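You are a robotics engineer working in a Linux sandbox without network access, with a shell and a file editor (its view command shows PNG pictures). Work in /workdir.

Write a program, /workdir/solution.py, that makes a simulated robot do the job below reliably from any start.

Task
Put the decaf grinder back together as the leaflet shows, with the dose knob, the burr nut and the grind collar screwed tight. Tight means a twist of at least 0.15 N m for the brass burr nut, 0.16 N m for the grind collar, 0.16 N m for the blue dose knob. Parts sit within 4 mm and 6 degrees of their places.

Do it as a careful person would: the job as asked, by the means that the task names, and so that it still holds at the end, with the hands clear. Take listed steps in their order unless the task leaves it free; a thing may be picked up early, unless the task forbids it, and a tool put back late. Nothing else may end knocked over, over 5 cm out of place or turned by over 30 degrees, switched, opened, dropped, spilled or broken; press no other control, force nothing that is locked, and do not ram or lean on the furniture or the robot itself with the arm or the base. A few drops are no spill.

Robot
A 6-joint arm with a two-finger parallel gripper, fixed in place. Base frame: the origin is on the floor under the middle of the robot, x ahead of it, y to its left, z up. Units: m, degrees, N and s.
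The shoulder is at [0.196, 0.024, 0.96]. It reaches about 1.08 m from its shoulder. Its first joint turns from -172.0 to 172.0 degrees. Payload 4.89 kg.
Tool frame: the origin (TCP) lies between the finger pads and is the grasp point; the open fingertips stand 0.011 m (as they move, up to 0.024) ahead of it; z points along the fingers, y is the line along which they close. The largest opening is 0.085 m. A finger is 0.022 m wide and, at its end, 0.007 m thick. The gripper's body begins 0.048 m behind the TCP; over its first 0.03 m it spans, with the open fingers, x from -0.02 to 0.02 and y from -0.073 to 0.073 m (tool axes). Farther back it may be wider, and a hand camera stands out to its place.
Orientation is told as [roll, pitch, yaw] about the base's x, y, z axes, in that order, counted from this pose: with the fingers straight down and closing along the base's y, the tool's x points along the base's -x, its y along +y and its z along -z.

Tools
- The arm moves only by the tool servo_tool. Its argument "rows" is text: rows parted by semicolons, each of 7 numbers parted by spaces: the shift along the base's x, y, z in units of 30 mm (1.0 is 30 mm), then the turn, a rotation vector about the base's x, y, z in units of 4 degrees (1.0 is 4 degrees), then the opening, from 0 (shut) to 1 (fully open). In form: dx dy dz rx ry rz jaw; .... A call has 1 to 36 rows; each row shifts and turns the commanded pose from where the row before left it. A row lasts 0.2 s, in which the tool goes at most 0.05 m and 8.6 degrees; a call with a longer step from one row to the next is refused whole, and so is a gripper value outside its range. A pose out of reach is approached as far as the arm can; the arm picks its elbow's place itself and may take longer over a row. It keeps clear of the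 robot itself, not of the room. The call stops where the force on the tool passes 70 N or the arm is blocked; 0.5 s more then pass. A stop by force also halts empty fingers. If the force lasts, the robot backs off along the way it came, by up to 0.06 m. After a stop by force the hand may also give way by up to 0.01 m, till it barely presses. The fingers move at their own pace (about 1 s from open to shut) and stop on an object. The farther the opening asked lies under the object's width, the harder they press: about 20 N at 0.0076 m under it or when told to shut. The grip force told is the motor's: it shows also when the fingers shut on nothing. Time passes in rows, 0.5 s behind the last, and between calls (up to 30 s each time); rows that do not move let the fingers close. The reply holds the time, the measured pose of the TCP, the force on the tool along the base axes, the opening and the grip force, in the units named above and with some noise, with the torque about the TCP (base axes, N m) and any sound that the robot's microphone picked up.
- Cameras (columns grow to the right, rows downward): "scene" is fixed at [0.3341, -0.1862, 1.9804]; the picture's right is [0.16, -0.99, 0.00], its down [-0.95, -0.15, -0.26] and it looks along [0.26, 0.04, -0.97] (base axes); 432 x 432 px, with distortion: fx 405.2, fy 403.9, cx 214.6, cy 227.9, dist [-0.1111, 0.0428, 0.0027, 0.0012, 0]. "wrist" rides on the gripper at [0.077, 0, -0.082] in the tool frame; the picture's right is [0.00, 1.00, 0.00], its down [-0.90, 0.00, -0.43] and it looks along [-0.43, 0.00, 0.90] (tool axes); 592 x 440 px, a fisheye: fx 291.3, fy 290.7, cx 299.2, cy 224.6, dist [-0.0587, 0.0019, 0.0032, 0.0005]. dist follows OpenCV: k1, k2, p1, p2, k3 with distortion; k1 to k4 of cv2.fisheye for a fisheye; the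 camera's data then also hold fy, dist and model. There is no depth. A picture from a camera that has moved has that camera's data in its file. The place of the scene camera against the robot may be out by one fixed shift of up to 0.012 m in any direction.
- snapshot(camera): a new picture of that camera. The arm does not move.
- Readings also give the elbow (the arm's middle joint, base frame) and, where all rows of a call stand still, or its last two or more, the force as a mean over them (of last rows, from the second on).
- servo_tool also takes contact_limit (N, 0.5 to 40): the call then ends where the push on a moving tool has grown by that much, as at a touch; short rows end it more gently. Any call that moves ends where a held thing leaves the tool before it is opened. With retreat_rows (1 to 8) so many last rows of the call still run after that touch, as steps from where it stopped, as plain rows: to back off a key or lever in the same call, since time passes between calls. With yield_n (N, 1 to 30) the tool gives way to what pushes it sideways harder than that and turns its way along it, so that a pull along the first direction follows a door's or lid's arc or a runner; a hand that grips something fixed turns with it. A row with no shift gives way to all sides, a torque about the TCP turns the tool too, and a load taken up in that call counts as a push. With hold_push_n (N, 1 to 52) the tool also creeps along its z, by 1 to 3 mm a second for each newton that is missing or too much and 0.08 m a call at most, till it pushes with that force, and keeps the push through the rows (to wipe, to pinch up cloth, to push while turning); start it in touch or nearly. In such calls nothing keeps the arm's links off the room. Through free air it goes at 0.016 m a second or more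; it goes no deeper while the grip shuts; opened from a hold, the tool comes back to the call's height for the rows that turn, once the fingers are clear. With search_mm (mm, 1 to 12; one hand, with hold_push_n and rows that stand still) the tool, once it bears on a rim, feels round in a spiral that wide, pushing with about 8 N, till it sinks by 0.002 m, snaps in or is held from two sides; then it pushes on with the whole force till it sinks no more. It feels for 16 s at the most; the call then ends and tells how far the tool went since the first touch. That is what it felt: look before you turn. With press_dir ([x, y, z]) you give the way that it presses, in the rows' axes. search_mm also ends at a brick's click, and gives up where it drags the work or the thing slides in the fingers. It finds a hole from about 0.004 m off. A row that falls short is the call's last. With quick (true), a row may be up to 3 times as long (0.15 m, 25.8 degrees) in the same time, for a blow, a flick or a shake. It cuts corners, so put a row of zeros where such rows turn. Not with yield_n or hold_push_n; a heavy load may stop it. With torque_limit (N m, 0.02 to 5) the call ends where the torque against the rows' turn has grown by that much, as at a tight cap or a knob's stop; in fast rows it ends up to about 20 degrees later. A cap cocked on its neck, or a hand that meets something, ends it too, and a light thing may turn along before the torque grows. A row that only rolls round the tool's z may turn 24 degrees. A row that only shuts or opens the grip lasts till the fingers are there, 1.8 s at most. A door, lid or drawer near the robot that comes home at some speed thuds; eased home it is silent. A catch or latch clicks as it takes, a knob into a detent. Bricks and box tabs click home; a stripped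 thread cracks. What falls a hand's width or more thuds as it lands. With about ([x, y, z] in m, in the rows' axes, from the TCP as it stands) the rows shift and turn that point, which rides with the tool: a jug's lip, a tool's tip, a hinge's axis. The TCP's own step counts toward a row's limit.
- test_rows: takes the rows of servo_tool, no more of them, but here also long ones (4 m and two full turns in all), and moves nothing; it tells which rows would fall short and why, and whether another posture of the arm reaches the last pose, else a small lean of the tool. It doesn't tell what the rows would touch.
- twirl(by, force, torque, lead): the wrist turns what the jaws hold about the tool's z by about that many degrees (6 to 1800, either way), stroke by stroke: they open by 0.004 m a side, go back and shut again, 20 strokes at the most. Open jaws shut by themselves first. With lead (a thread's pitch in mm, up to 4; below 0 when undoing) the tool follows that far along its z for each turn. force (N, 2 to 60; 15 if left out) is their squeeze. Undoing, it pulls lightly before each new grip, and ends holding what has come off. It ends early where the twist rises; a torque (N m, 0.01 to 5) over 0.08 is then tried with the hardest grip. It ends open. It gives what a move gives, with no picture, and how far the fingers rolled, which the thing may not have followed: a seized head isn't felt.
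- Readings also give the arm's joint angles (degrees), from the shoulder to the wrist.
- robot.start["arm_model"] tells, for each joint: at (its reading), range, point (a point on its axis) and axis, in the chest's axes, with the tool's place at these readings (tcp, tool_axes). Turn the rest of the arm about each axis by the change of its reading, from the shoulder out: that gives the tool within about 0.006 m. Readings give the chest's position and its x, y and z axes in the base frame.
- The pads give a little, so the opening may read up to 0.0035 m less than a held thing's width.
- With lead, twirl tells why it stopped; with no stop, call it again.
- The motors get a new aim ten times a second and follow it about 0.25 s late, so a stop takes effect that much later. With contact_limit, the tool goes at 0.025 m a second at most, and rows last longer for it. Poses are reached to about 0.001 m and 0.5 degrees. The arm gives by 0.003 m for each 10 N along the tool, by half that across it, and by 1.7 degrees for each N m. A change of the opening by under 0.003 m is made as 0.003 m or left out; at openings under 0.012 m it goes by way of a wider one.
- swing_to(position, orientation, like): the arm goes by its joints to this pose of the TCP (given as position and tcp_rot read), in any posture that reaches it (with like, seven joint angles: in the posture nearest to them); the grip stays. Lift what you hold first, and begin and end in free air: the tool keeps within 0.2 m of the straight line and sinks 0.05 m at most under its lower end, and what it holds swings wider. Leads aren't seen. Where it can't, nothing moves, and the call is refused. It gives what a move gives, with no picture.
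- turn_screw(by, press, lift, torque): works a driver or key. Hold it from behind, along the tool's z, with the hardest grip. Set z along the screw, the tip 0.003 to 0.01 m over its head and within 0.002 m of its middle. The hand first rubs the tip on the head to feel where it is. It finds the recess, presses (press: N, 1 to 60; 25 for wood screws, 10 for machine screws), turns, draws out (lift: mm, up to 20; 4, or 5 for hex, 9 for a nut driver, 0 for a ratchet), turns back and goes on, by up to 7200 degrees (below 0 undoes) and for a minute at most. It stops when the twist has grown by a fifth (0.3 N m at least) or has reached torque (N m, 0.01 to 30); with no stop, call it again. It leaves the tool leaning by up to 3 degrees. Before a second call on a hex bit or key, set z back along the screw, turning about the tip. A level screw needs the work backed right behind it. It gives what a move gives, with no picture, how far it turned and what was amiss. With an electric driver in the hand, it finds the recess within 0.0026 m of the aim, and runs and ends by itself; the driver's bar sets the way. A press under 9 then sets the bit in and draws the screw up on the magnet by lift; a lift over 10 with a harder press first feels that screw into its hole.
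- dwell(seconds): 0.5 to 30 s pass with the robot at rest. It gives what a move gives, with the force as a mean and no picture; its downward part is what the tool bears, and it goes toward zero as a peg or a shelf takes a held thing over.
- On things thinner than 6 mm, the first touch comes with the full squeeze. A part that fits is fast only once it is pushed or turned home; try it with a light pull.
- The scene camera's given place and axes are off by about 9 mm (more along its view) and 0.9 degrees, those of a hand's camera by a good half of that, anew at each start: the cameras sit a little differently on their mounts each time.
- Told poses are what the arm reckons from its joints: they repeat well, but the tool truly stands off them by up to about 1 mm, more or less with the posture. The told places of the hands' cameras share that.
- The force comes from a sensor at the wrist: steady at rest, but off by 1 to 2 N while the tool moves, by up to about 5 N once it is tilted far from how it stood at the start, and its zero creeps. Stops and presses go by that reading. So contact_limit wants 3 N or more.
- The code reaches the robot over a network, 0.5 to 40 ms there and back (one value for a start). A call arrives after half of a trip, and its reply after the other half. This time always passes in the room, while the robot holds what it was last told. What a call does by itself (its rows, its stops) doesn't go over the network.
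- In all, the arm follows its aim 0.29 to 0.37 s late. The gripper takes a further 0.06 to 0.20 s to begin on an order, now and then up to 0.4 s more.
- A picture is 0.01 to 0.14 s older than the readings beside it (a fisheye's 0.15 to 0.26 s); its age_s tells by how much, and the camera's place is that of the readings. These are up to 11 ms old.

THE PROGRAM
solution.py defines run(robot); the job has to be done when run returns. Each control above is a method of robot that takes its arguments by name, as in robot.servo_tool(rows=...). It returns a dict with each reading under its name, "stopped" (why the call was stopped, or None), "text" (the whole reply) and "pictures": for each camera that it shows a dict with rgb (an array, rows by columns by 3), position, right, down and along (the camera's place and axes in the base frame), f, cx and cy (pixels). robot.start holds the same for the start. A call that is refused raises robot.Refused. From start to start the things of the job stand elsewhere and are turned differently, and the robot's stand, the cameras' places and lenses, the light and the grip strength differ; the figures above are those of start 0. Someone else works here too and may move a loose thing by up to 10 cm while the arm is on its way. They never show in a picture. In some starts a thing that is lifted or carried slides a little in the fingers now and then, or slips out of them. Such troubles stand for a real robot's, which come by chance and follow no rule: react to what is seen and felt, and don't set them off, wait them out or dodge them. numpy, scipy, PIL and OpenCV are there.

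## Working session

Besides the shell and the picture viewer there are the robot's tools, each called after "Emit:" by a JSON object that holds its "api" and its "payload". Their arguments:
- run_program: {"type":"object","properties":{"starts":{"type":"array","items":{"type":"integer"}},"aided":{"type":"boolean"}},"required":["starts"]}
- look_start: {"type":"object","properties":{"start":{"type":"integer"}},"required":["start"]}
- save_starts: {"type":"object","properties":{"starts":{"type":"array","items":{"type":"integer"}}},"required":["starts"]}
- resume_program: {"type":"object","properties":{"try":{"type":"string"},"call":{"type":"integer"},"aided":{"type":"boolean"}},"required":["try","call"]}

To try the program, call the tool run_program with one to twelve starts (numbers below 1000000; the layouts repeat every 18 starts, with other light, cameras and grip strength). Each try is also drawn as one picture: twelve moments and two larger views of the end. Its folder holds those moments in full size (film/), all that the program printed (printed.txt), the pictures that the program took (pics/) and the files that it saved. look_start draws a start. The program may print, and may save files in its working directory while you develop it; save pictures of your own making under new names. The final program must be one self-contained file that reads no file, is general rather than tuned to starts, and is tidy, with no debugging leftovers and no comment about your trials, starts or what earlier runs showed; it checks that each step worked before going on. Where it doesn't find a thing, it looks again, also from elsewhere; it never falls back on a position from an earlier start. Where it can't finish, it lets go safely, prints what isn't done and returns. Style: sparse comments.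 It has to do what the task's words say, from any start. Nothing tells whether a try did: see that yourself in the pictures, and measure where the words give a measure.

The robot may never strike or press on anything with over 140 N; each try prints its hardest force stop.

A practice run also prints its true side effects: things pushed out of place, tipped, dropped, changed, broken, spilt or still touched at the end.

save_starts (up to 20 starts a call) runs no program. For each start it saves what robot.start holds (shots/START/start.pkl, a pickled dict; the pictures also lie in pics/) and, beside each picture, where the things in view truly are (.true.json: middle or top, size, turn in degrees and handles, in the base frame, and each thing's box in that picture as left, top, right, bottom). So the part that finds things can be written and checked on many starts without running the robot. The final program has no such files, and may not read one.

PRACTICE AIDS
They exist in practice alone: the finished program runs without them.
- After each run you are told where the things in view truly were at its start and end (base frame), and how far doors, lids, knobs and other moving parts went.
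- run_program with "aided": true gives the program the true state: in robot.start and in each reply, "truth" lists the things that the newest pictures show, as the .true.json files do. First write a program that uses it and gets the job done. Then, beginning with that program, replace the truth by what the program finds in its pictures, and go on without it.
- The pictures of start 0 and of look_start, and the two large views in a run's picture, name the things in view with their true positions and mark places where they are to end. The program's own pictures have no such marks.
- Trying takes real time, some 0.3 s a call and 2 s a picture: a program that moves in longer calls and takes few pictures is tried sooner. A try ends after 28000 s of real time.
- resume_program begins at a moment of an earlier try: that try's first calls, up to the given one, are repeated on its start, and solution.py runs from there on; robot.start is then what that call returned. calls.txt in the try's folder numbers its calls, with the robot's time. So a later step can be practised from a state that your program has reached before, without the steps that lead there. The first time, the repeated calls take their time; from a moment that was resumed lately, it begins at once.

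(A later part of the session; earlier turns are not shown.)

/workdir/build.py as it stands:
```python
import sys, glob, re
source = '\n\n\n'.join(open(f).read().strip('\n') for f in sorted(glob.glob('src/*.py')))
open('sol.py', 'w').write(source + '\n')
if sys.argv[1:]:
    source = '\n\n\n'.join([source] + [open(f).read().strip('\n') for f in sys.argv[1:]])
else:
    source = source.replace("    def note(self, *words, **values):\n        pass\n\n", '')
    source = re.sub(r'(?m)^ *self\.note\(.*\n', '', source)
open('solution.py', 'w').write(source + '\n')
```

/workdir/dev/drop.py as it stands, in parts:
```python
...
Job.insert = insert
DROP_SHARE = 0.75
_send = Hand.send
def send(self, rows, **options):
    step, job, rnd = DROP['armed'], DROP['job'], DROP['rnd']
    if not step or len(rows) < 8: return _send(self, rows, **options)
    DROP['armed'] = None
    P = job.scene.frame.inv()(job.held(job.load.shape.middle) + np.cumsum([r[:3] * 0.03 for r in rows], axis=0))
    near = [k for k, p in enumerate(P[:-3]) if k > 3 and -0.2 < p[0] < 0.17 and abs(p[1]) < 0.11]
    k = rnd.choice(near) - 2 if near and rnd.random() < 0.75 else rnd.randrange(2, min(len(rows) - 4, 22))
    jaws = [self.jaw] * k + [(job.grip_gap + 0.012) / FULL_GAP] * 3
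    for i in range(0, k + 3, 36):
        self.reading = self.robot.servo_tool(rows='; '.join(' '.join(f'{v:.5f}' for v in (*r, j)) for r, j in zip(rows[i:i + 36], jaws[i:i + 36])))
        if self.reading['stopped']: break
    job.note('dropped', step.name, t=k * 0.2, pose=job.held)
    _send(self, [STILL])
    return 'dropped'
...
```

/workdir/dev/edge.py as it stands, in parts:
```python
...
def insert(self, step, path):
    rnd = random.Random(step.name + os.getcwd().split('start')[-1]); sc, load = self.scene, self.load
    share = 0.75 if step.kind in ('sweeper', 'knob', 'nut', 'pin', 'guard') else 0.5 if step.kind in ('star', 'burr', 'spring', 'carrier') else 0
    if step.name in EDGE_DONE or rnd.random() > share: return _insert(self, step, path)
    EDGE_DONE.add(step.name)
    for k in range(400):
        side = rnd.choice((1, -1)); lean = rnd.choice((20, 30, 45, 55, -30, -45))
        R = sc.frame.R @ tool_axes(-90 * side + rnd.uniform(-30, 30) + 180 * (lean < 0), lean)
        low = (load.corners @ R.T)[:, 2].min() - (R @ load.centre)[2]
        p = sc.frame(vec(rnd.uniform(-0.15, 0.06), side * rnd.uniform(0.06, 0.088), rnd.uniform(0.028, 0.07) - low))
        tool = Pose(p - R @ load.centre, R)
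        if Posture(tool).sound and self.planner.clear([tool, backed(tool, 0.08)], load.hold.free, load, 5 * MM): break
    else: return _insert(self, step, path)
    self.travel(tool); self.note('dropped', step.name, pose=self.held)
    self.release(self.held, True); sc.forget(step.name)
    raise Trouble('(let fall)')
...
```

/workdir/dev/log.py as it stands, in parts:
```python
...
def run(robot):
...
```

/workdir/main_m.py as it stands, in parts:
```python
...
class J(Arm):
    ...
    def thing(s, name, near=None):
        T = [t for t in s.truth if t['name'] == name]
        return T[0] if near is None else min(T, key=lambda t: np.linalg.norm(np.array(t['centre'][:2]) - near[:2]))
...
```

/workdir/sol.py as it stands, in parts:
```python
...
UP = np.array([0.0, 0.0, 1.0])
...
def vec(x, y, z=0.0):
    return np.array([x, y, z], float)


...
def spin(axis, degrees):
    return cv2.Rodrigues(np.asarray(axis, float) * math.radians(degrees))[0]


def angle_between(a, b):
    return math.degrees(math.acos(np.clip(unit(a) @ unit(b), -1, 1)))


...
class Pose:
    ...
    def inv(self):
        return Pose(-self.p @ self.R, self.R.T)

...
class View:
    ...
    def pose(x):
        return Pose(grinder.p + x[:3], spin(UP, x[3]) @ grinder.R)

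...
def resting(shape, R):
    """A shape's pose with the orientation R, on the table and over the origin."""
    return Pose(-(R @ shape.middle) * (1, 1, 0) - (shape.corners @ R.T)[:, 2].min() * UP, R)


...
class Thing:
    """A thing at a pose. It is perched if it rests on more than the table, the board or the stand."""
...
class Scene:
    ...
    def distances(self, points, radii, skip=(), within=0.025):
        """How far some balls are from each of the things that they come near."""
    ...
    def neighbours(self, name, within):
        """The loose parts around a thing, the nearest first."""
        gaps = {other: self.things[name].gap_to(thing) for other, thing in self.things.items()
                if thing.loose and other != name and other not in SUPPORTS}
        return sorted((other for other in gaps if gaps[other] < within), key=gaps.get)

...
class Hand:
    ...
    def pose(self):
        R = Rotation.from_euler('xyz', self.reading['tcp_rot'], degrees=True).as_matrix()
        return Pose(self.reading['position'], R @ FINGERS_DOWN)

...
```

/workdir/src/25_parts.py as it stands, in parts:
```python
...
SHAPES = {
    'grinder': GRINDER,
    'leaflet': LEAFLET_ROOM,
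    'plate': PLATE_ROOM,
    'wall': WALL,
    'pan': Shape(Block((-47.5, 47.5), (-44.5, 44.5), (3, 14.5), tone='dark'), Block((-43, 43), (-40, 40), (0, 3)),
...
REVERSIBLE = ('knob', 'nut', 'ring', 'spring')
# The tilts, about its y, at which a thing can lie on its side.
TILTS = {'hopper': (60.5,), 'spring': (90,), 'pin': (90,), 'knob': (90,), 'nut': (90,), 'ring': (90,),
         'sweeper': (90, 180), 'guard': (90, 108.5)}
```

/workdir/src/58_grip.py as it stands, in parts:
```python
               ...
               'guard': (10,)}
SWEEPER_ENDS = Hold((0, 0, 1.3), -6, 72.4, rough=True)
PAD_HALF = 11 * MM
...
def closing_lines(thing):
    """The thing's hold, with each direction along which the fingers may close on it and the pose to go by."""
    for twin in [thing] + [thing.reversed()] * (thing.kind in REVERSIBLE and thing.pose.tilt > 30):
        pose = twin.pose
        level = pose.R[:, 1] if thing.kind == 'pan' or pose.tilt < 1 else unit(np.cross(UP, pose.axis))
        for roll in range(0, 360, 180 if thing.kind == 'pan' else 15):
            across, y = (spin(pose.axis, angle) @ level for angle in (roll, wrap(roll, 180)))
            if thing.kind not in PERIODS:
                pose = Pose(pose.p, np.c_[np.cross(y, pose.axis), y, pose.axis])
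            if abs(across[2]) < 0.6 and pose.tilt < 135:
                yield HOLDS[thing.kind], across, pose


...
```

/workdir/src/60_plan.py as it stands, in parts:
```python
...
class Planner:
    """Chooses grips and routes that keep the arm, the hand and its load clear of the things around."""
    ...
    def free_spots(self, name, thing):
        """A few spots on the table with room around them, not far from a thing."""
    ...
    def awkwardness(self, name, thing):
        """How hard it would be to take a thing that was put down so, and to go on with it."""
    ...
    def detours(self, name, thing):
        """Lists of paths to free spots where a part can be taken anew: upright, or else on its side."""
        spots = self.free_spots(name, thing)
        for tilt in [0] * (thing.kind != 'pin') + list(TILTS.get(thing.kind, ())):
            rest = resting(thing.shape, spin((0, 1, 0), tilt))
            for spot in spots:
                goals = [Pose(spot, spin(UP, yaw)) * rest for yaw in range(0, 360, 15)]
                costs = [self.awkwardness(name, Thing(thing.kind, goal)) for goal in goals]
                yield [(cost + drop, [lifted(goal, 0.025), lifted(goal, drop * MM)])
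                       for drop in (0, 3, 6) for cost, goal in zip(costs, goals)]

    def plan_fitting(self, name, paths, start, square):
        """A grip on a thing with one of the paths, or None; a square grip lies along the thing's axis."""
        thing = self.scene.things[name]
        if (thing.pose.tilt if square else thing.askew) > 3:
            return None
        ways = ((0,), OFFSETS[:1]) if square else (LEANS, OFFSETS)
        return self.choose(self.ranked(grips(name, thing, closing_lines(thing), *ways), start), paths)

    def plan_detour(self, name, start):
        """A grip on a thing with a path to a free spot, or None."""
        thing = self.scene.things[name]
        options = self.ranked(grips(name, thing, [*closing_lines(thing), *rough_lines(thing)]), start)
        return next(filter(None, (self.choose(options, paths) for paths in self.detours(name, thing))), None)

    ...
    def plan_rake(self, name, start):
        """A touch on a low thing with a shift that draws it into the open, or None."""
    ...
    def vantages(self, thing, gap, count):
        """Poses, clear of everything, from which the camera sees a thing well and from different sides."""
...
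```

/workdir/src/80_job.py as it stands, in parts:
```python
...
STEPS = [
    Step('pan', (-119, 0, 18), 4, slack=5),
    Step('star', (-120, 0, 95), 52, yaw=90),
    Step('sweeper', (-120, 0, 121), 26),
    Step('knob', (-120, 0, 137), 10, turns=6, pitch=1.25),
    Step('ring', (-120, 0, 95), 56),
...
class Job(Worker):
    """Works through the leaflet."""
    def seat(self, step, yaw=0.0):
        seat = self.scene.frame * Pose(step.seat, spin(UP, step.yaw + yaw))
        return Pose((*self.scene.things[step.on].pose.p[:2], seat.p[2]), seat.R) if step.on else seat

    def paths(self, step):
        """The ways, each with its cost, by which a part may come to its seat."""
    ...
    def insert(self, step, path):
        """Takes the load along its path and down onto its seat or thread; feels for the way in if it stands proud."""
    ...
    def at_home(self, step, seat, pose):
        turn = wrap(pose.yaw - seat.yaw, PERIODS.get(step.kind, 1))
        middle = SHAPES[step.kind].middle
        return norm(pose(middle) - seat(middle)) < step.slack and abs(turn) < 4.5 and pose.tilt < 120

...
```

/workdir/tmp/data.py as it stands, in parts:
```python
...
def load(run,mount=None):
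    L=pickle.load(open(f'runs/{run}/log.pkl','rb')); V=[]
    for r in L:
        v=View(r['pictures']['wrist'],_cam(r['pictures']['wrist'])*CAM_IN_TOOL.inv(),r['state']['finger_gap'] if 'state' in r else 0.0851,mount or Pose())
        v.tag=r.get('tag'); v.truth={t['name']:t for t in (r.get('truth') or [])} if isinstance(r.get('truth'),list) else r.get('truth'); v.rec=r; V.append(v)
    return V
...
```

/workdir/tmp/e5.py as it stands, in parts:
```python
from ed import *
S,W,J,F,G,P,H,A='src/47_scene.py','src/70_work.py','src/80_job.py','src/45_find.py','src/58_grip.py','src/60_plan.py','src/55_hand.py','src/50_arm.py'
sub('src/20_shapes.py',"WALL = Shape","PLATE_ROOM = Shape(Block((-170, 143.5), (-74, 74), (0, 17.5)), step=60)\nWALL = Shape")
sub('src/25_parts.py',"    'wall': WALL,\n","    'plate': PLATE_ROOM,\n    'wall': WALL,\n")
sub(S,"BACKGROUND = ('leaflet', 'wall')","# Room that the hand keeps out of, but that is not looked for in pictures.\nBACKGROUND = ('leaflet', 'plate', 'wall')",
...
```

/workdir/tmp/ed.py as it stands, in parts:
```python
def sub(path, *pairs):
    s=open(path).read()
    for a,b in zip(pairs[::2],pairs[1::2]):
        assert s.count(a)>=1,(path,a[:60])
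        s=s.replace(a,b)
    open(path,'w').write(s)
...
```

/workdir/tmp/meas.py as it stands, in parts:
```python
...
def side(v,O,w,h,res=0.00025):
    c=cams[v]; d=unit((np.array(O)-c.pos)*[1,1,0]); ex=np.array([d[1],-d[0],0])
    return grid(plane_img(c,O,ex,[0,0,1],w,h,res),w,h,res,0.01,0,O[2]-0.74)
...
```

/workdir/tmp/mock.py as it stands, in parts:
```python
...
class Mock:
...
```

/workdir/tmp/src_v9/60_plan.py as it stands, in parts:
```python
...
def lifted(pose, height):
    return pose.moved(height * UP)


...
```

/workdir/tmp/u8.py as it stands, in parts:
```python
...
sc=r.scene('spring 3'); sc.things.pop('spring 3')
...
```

```bash
cd /workdir && python3 - <<'E'
import sys; sys.path.insert(0,'tmp')
from ed import *
sub('src/60_plan.py',"        spots = self.free_spots(name, thing)\n","        spots, worst = self.free_spots(name, thing), 60 if thing.pose.tilt > UPSIDE_DOWN else math.inf\n",
"costs = [self.awkwardness(name, Thing(thing.kind, goal)) for goal in goals]","costs = [min(self.awkwardness(name, Thing(thing.kind, goal)), worst) for goal in goals]")
sub('src/58_grip.py',"pose.tilt < 135","pose.tilt < UPSIDE_DOWN")
sub('src/80_job.py',"pose.tilt < 120","pose.tilt < UPSIDE_DOWN")
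sub('src/25_parts.py',"'guard': (90, 108.5)}","'guard': (90, 108.5)}\nUPSIDE_DOWN = 135","at which a thing can lie on its side.","at which a thing can lie when it has fallen over.")
E
python3 build.py dev/log.py; cat > tmp/a9.py <<'E'
import sys; sys.path.insert(0,'tmp')
from mock import *
from multiprocessing import Pool
def one(i):
    random.seed(i); kind='sweeper'; run=random.choice(list(res)); m=Mock(run,0); sc=m.sc; job=Job.__new__(Job); job.scene=sc; pl=Planner(sc)
    for s in STEPS:
        if s.kind==kind: break
        sc.things[s.name]=Thing(s.kind,job.seat(s),False)
    del sc.things[kind]; sh=SHAPES[kind]
    while 1:
        t=Thing(kind,sc.frame*Pose(vec(random.uniform(-.25,0),random.uniform(-.16,.16)),spin(UP,random.uniform(0,360)))*resting(sh,spin((0,1,0),180))); P=t.pose(sh.skin)+0.001*UP
        if min(sc.distances(P,np.zeros(len(P)),['leaflet']).values(),default=1)>0.001: break
    o=f'{run[-8:]} {np.round(sc.frame.inv()(t.centre)*1000)[:2]} '; t0=time.time()
    for k in range(6):
        sc.things[kind]=t; start=pl.vantages(t,0.03,1)[-1]
        if pl.plan_fitting(kind,job.paths(s),start,False): return o+f'direct {time.time()-t0:.0f}s'
        c=pl.plan_detour(kind,start)
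        if not c: return o+f'NONE {sc.neighbours(kind,0.07)} rake {bool(pl.plan_rake(kind,start))}'
        T=Thing(kind,c[1][-1]); o+=f'to{T.pose.tilt:.0f}+{(T.bottom-sc.table)*1000:.0f}(l{angle_between(c[0].tool.axis,-UP):.0f} w{c[0].load.hold.width*1000:.0f}) '; t=Thing(kind,lifted(T.pose,sc.table-T.bottom))
    return o+'LOOP'
if __name__=='__main__':
    with Pool(4) as p: print('\n'.join(p.map(one,range(20),1)))
E
python3 tmp/a9.py
```

```text
0_start1 [-225.  -21.] to180+0(l0 w22) to90+6(l45 w72) direct 36s
_start20 [-171. -153.] to180+0(l0 w22) to90+6(l52 w72) direct 36s
_start10 [-227.  -44.] to180+0(l0 w22) to180+0(l0 w22) to180+0(l0 w22) to180+0(l0 w22) to180+0(l0 w22) to180+0(l0 w22) LOOP
_start31 [-202.   69.] to90+6(l45 w72) direct 15s
_start31 [-227. -154.] to90+6(l45 w72) direct 18s
_start32 [-40.  88.] NONE ['pin', 'spring 2'] rake True
_start30 [-227.  -97.] to180+0(l0 w22) to180+0(l0 w22) to180+0(l0 w22) to180+0(l0 w22) to180+0(l0 w22) to180+0(l0 w22) LOOP
_start47 [ -45. -130.] to180+0(l0 w22) to180+0(l0 w22) to180+0(l0 w22) to180+0(l0 w22) to180+0(l0 w22) to180+0(l0 w22) LOOP
_start31 [-239. -116.] to90+6(l52 w72) direct 20s
0_start6 [-208. -144.] to180+0(l0 w22) to180+0(l0 w22) to180+0(l0 w22) to180+0(l0 w22) to180+0(l0 w22) to180+0(l0 w22) LOOP
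_start30 [-242.   -6.] to180+0(l0 w25) to180+0(l0 w22) to180+0(l0 w22) to180+0(l0 w22) to180+0(l0 w22) to180+0(l0 w22) LOOP
0_start6 [-203.  -17.] to180+0(l15 w28) to90+6(l45 w72) direct 28s
0_start9 [-193. -159.] to90+6(l45 w72) direct 20s
_start38 [-229.   94.] to180+0(l0 w46) to180+0(l0 w22) to180+0(l0 w22) to180+0(l0 w22) to180+0(l0 w22) to180+0(l0 w22) LOOP
0_start8 [-188.   75.] to180+0(l0 w22) to180+0(l0 w22) to180+0(l0 w22) to180+0(l0 w22) to180+0(l0 w22) to180+0(l0 w22) LOOP
_start27 [-247.   76.] to180+0(l0 w22) to90+6(l45 w72) direct 43s
_start51 [ -99. -153.] to180+0(l0 w22) to90+3(l45 w72) to0+6(l30 w22) direct 47s
_start22 [-180.  134.] to180+0(l0 w22) to90+6(l52 w72) direct 39s
_start23 [-219.  -16.] to180+0(l15 w22) to180+0(l0 w22) to180+0(l0 w22) to180+0(l0 w22) to180+0(l0 w22) to180+0(l0 w22) LOOP
_start43 [-239.  127.] to90+6(l52 w72) direct 24s
```

```bash
cd /workdir && sed -i 's/SWEEPER_ENDS = Hold((0, 0, 1.3), -6,/SWEEPER_ENDS = Hold((0, 0, 1.3), -10,/' src/58_grip.py && python3 build.py dev/log.py && python3 tmp/a9.py; cat src/40_grinder.py; grep -n "def tip_\|def hand_balls" -A12 src/20_shapes.py src/10_base.py | head -60
```

```text
0_start1 [-225.  -21.] to180+0(l0 w22) to90+6(l45 w72) direct 40s
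_start20 [-171. -153.] to180+0(l0 w22) to90+6(l52 w72) direct 40s
_start10 [-227.  -44.] to180+0(l0 w22) to90+6(l30 w72) direct 38s
_start31 [-202.   69.] to90+6(l45 w72) direct 19s
_start31 [-227. -154.] to90+6(l45 w72) direct 19s
_start32 [-40.  88.] NONE ['pin', 'spring 2'] rake True
_start30 [-227.  -97.] to90+6(l30 w72) direct 20s
_start47 [ -45. -130.] to180+0(l0 w22) to90+6(l30 w72) to90+0(l0 w22) direct 44s
_start31 [-239. -116.] to90+6(l52 w72) direct 19s
0_start6 [-208. -144.] to180+0(l0 w22) to90+6(l30 w72) direct 34s
_start30 [-242.   -6.] to180+0(l0 w25) to180+0(l0 w22) to180+0(l0 w22) to180+0(l0 w22) to180+0(l0 w22) to180+0(l0 w22) LOOP
0_start6 [-203.  -17.] to180+0(l15 w28) to90+6(l45 w72) direct 26s
0_start9 [-193. -159.] to90+6(l45 w72) direct 19s
_start38 [-229.   94.] to180+0(l0 w46) to180+0(l0 w22) to180+0(l0 w22) to180+0(l0 w22) to180+0(l0 w22) to180+0(l0 w22) LOOP
0_start8 [-188.   75.] to180+0(l0 w22) to90+6(l30 w72) direct 25s
_start27 [-247.   76.] to90+6(l30 w72) direct 15s
_start51 [ -99. -153.] to180+0(l0 w22) to90+6(l30 w72) to0+6(l30 w22) direct 38s
_start22 [-180.  134.] to180+0(l0 w22) to90+6(l52 w72) direct 32s
_start23 [-219.  -16.] to180+0(l15 w22) to90+6(l30 w72) direct 24s
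_start43 [-239.  127.] to90+6(l52 w72) direct 18s
def find_grinder(view, table):
    """The rough pose of the teal base plate, from its outline on the table; None if it is not seen."""
    cell = 5 * MM
    x, y = np.meshgrid(np.arange(0.1, 1.3, cell), np.arange(-1.0, 1.0, cell))
    uv = view.project(np.stack([x, y, 0 * x + table + 15 * MM], -1))
    rgb = sample(view.soft, uv) ** 2
    seen = sample(view.free, uv, cv2.INTER_NEAREST) > 0
    white = np.percentile(rgb[seen], 85, axis=0)
    r, g, b = np.moveaxis(rgb / white, -1, 0)
    teal = (seen & (g > 1.15 * r + 0.01) & (b > 1.3 * r + 0.01) & (b > g) & (r < 0.5)).astype(np.float32)
    teal = np.maximum(teal, np.float32(0.6) * (seen & (r < 0.3) & (g > 0.95 * r)))
    light = (seen & (np.minimum(r, g) > 0.45)).astype(np.float32)
    u, v = np.meshgrid(*[np.arange(-44, 45) * cell] * 2)
    best = (0.0, None, None)
    for yaw in range(-90, 90, 3):
        c, s, _ = toward(yaw)
        out = np.maximum(abs(u * c + v * s) - 155 * MM, abs(v * c - u * s) - 72 * MM)
        rim, around = (out < 0) & (out > -25 * MM), (out > 3 * MM) & (out < 25 * MM)
        score = (cv2.filter2D(teal - 0.5 * light, -1, rim / rim.sum())
                 + cv2.filter2D(0.5 * light - teal, -1, around / around.sum()))
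        k = np.unravel_index(score.argmax(), score.shape)
        if score[k] > best[0]:
            best = (score[k], vec(x[k], y[k], table), yaw)
    if best[0] < 0.55:
        return None

    def edge_share(pose):
        target = (view, lambda q: view.camera.inv() * pose.moved(vec(*q)), GRINDER.outline, view.free)
        return fit_edges([target], (0, 0), (5 * MM, 5 * MM), (4, 2, 1.5))[1]

    return max((Pose(best[1] + toward(yaw) * 15 * MM, spin(UP, yaw)) for yaw in (best[2], best[2] + 180)),
               key=edge_share)


def calibrate(views, grinder):
    """The grinder's pose and the camera's error on its mount, from views of the grinder and the finger pads."""
    def mount(x):
        return Pose(x[4:7], cv2.Rodrigues(x[7:])[0])

    def pose(x):
        return Pose(grinder.p + x[:3], spin(UP, x[3]) @ grinder.R)

    targets = []
    for v in views:
        targets += [(v, lambda q, v=v: (v.told * mount(q)).inv() * pose(q), GRINDER.outline, v.free),
                    (v, lambda q, v=v: (v.told * mount(q)).inv() * v.tool, lambda eye, v=v: pad_edges(v.gap), None)]
    spread = [8 * MM, 8 * MM, 5 * MM, 3] + [6 * MM] * 3 + [0.01] * 3
    x, share = fit_edges(targets, np.zeros(10), spread, (16, 14, 12, 10, 8, 6, 4, 3, 2, 1.5, 1.5))
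    return pose(x), mount(x), share
src/20_shapes.py:147:def hand_balls(gap_mm):
src/20_shapes.py-148-    """Centres and radii of balls that cover the hand with its camera, in the tool frame."""
src/20_shapes.py-149-    fingers = finger_shape(gap_mm)
src/20_shapes.py-150-    points = np.vstack([fingers.corners, fingers.skin[fingers.skin[:, 2] > -20 * MM]])
src/20_shapes.py-151-    balls = np.array([(85, 0, -93, 25), (60, 0, -105, 25), (-50, 0, -95, 27), (0, 0, -100, 42), (0, 0, -130, 45)]) * MM
src/20_shapes.py-152-    return np.vstack([points, balls[:, :3]]), np.r_[np.zeros(len(points)), balls[:, 3]]
src/20_shapes.py-153-
src/20_shapes.py-154-
src/20_shapes.py-155-def pad_edges(gap):
src/20_shapes.py-156-    """The edges of the finger pads that the camera sees against the background, in the tool frame."""
src/20_shapes.py-157-    half, tip = gap / MM / 2, tip_reach(gap) / MM
src/20_shapes.py-158-    ends = [((-11, half + 0.3, tip - 34), (-11, half + 0.3, tip - 5)), ((-7, half, tip), (7, half, tip)),
src/20_shapes.py-159-            ((10, half + 1, tip - 1.8), (10, half + 6, tip - 1.8)),
--
src/10_base.py:70:def tip_reach(gap):
src/10_base.py-71-    """How far the fingertips stand ahead of the TCP."""
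src/10_base.py-72-    return float(np.interp(gap / MM, (0, 12, 25, 42, 59, 72, 85), (24.2, 24.4, 24.1, 22.3, 19.2, 15.7, 11.1))) * MM
src/10_base.py-73-
src/10_base.py-74-
src/10_base.py:75:def tip_advance(gap):
src/10_base.py-76-    """How much farther the fingertips get when they shut from a gap."""
src/10_base.py-77-    return max(0.0, tip_reach(0) - tip_reach(gap))
src/10_base.py-78-
src/10_base.py-79-
src/10_base.py-80-class Pose:
src/10_base.py-81-    def __init__(self, p=(0, 0, 0), R=np.eye(3)):
src/10_base.py-82-        self.p, self.R = np.array(p, float), R
src/10_base.py-83-
src/10_base.py-84-    def __call__(self, points):
src/10_base.py-85-        return np.asarray(points, float) @ self.R.T + self.p
src/10_base.py-86-
src/10_base.py-87-    def __mul__(self, other):
```

```bash
cd /workdir && python3 - <<'E'
e=open('dev/edge.py').read(); d=open('dev/drop.py').read()
e=e[:e.index('_fit2 =')].replace('_insert','_insert_e').replace("share = 0.75 if step.kind in ('sweeper', 'knob', 'nut', 'pin', 'guard') else 0.5 if step.kind in ('star', 'burr', 'spring', 'carrier') else 0","share = 0.7 * (step.kind == 'sweeper')")
d=d.replace('DROP_SHARE = 0.75','DROP_SHARE = 0.45').replace("rnd.random() < 0.75","rnd.random() < 0.85")
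open('dev/drop2.py','w').write(d+'\n'+e)
E
python3 build.py dev/log.py dev/drop2.py && python3 -c "import solution" && rm -rf tmp/src_run024 && cp -r src tmp/src_run024
```

```text
(no output)
```

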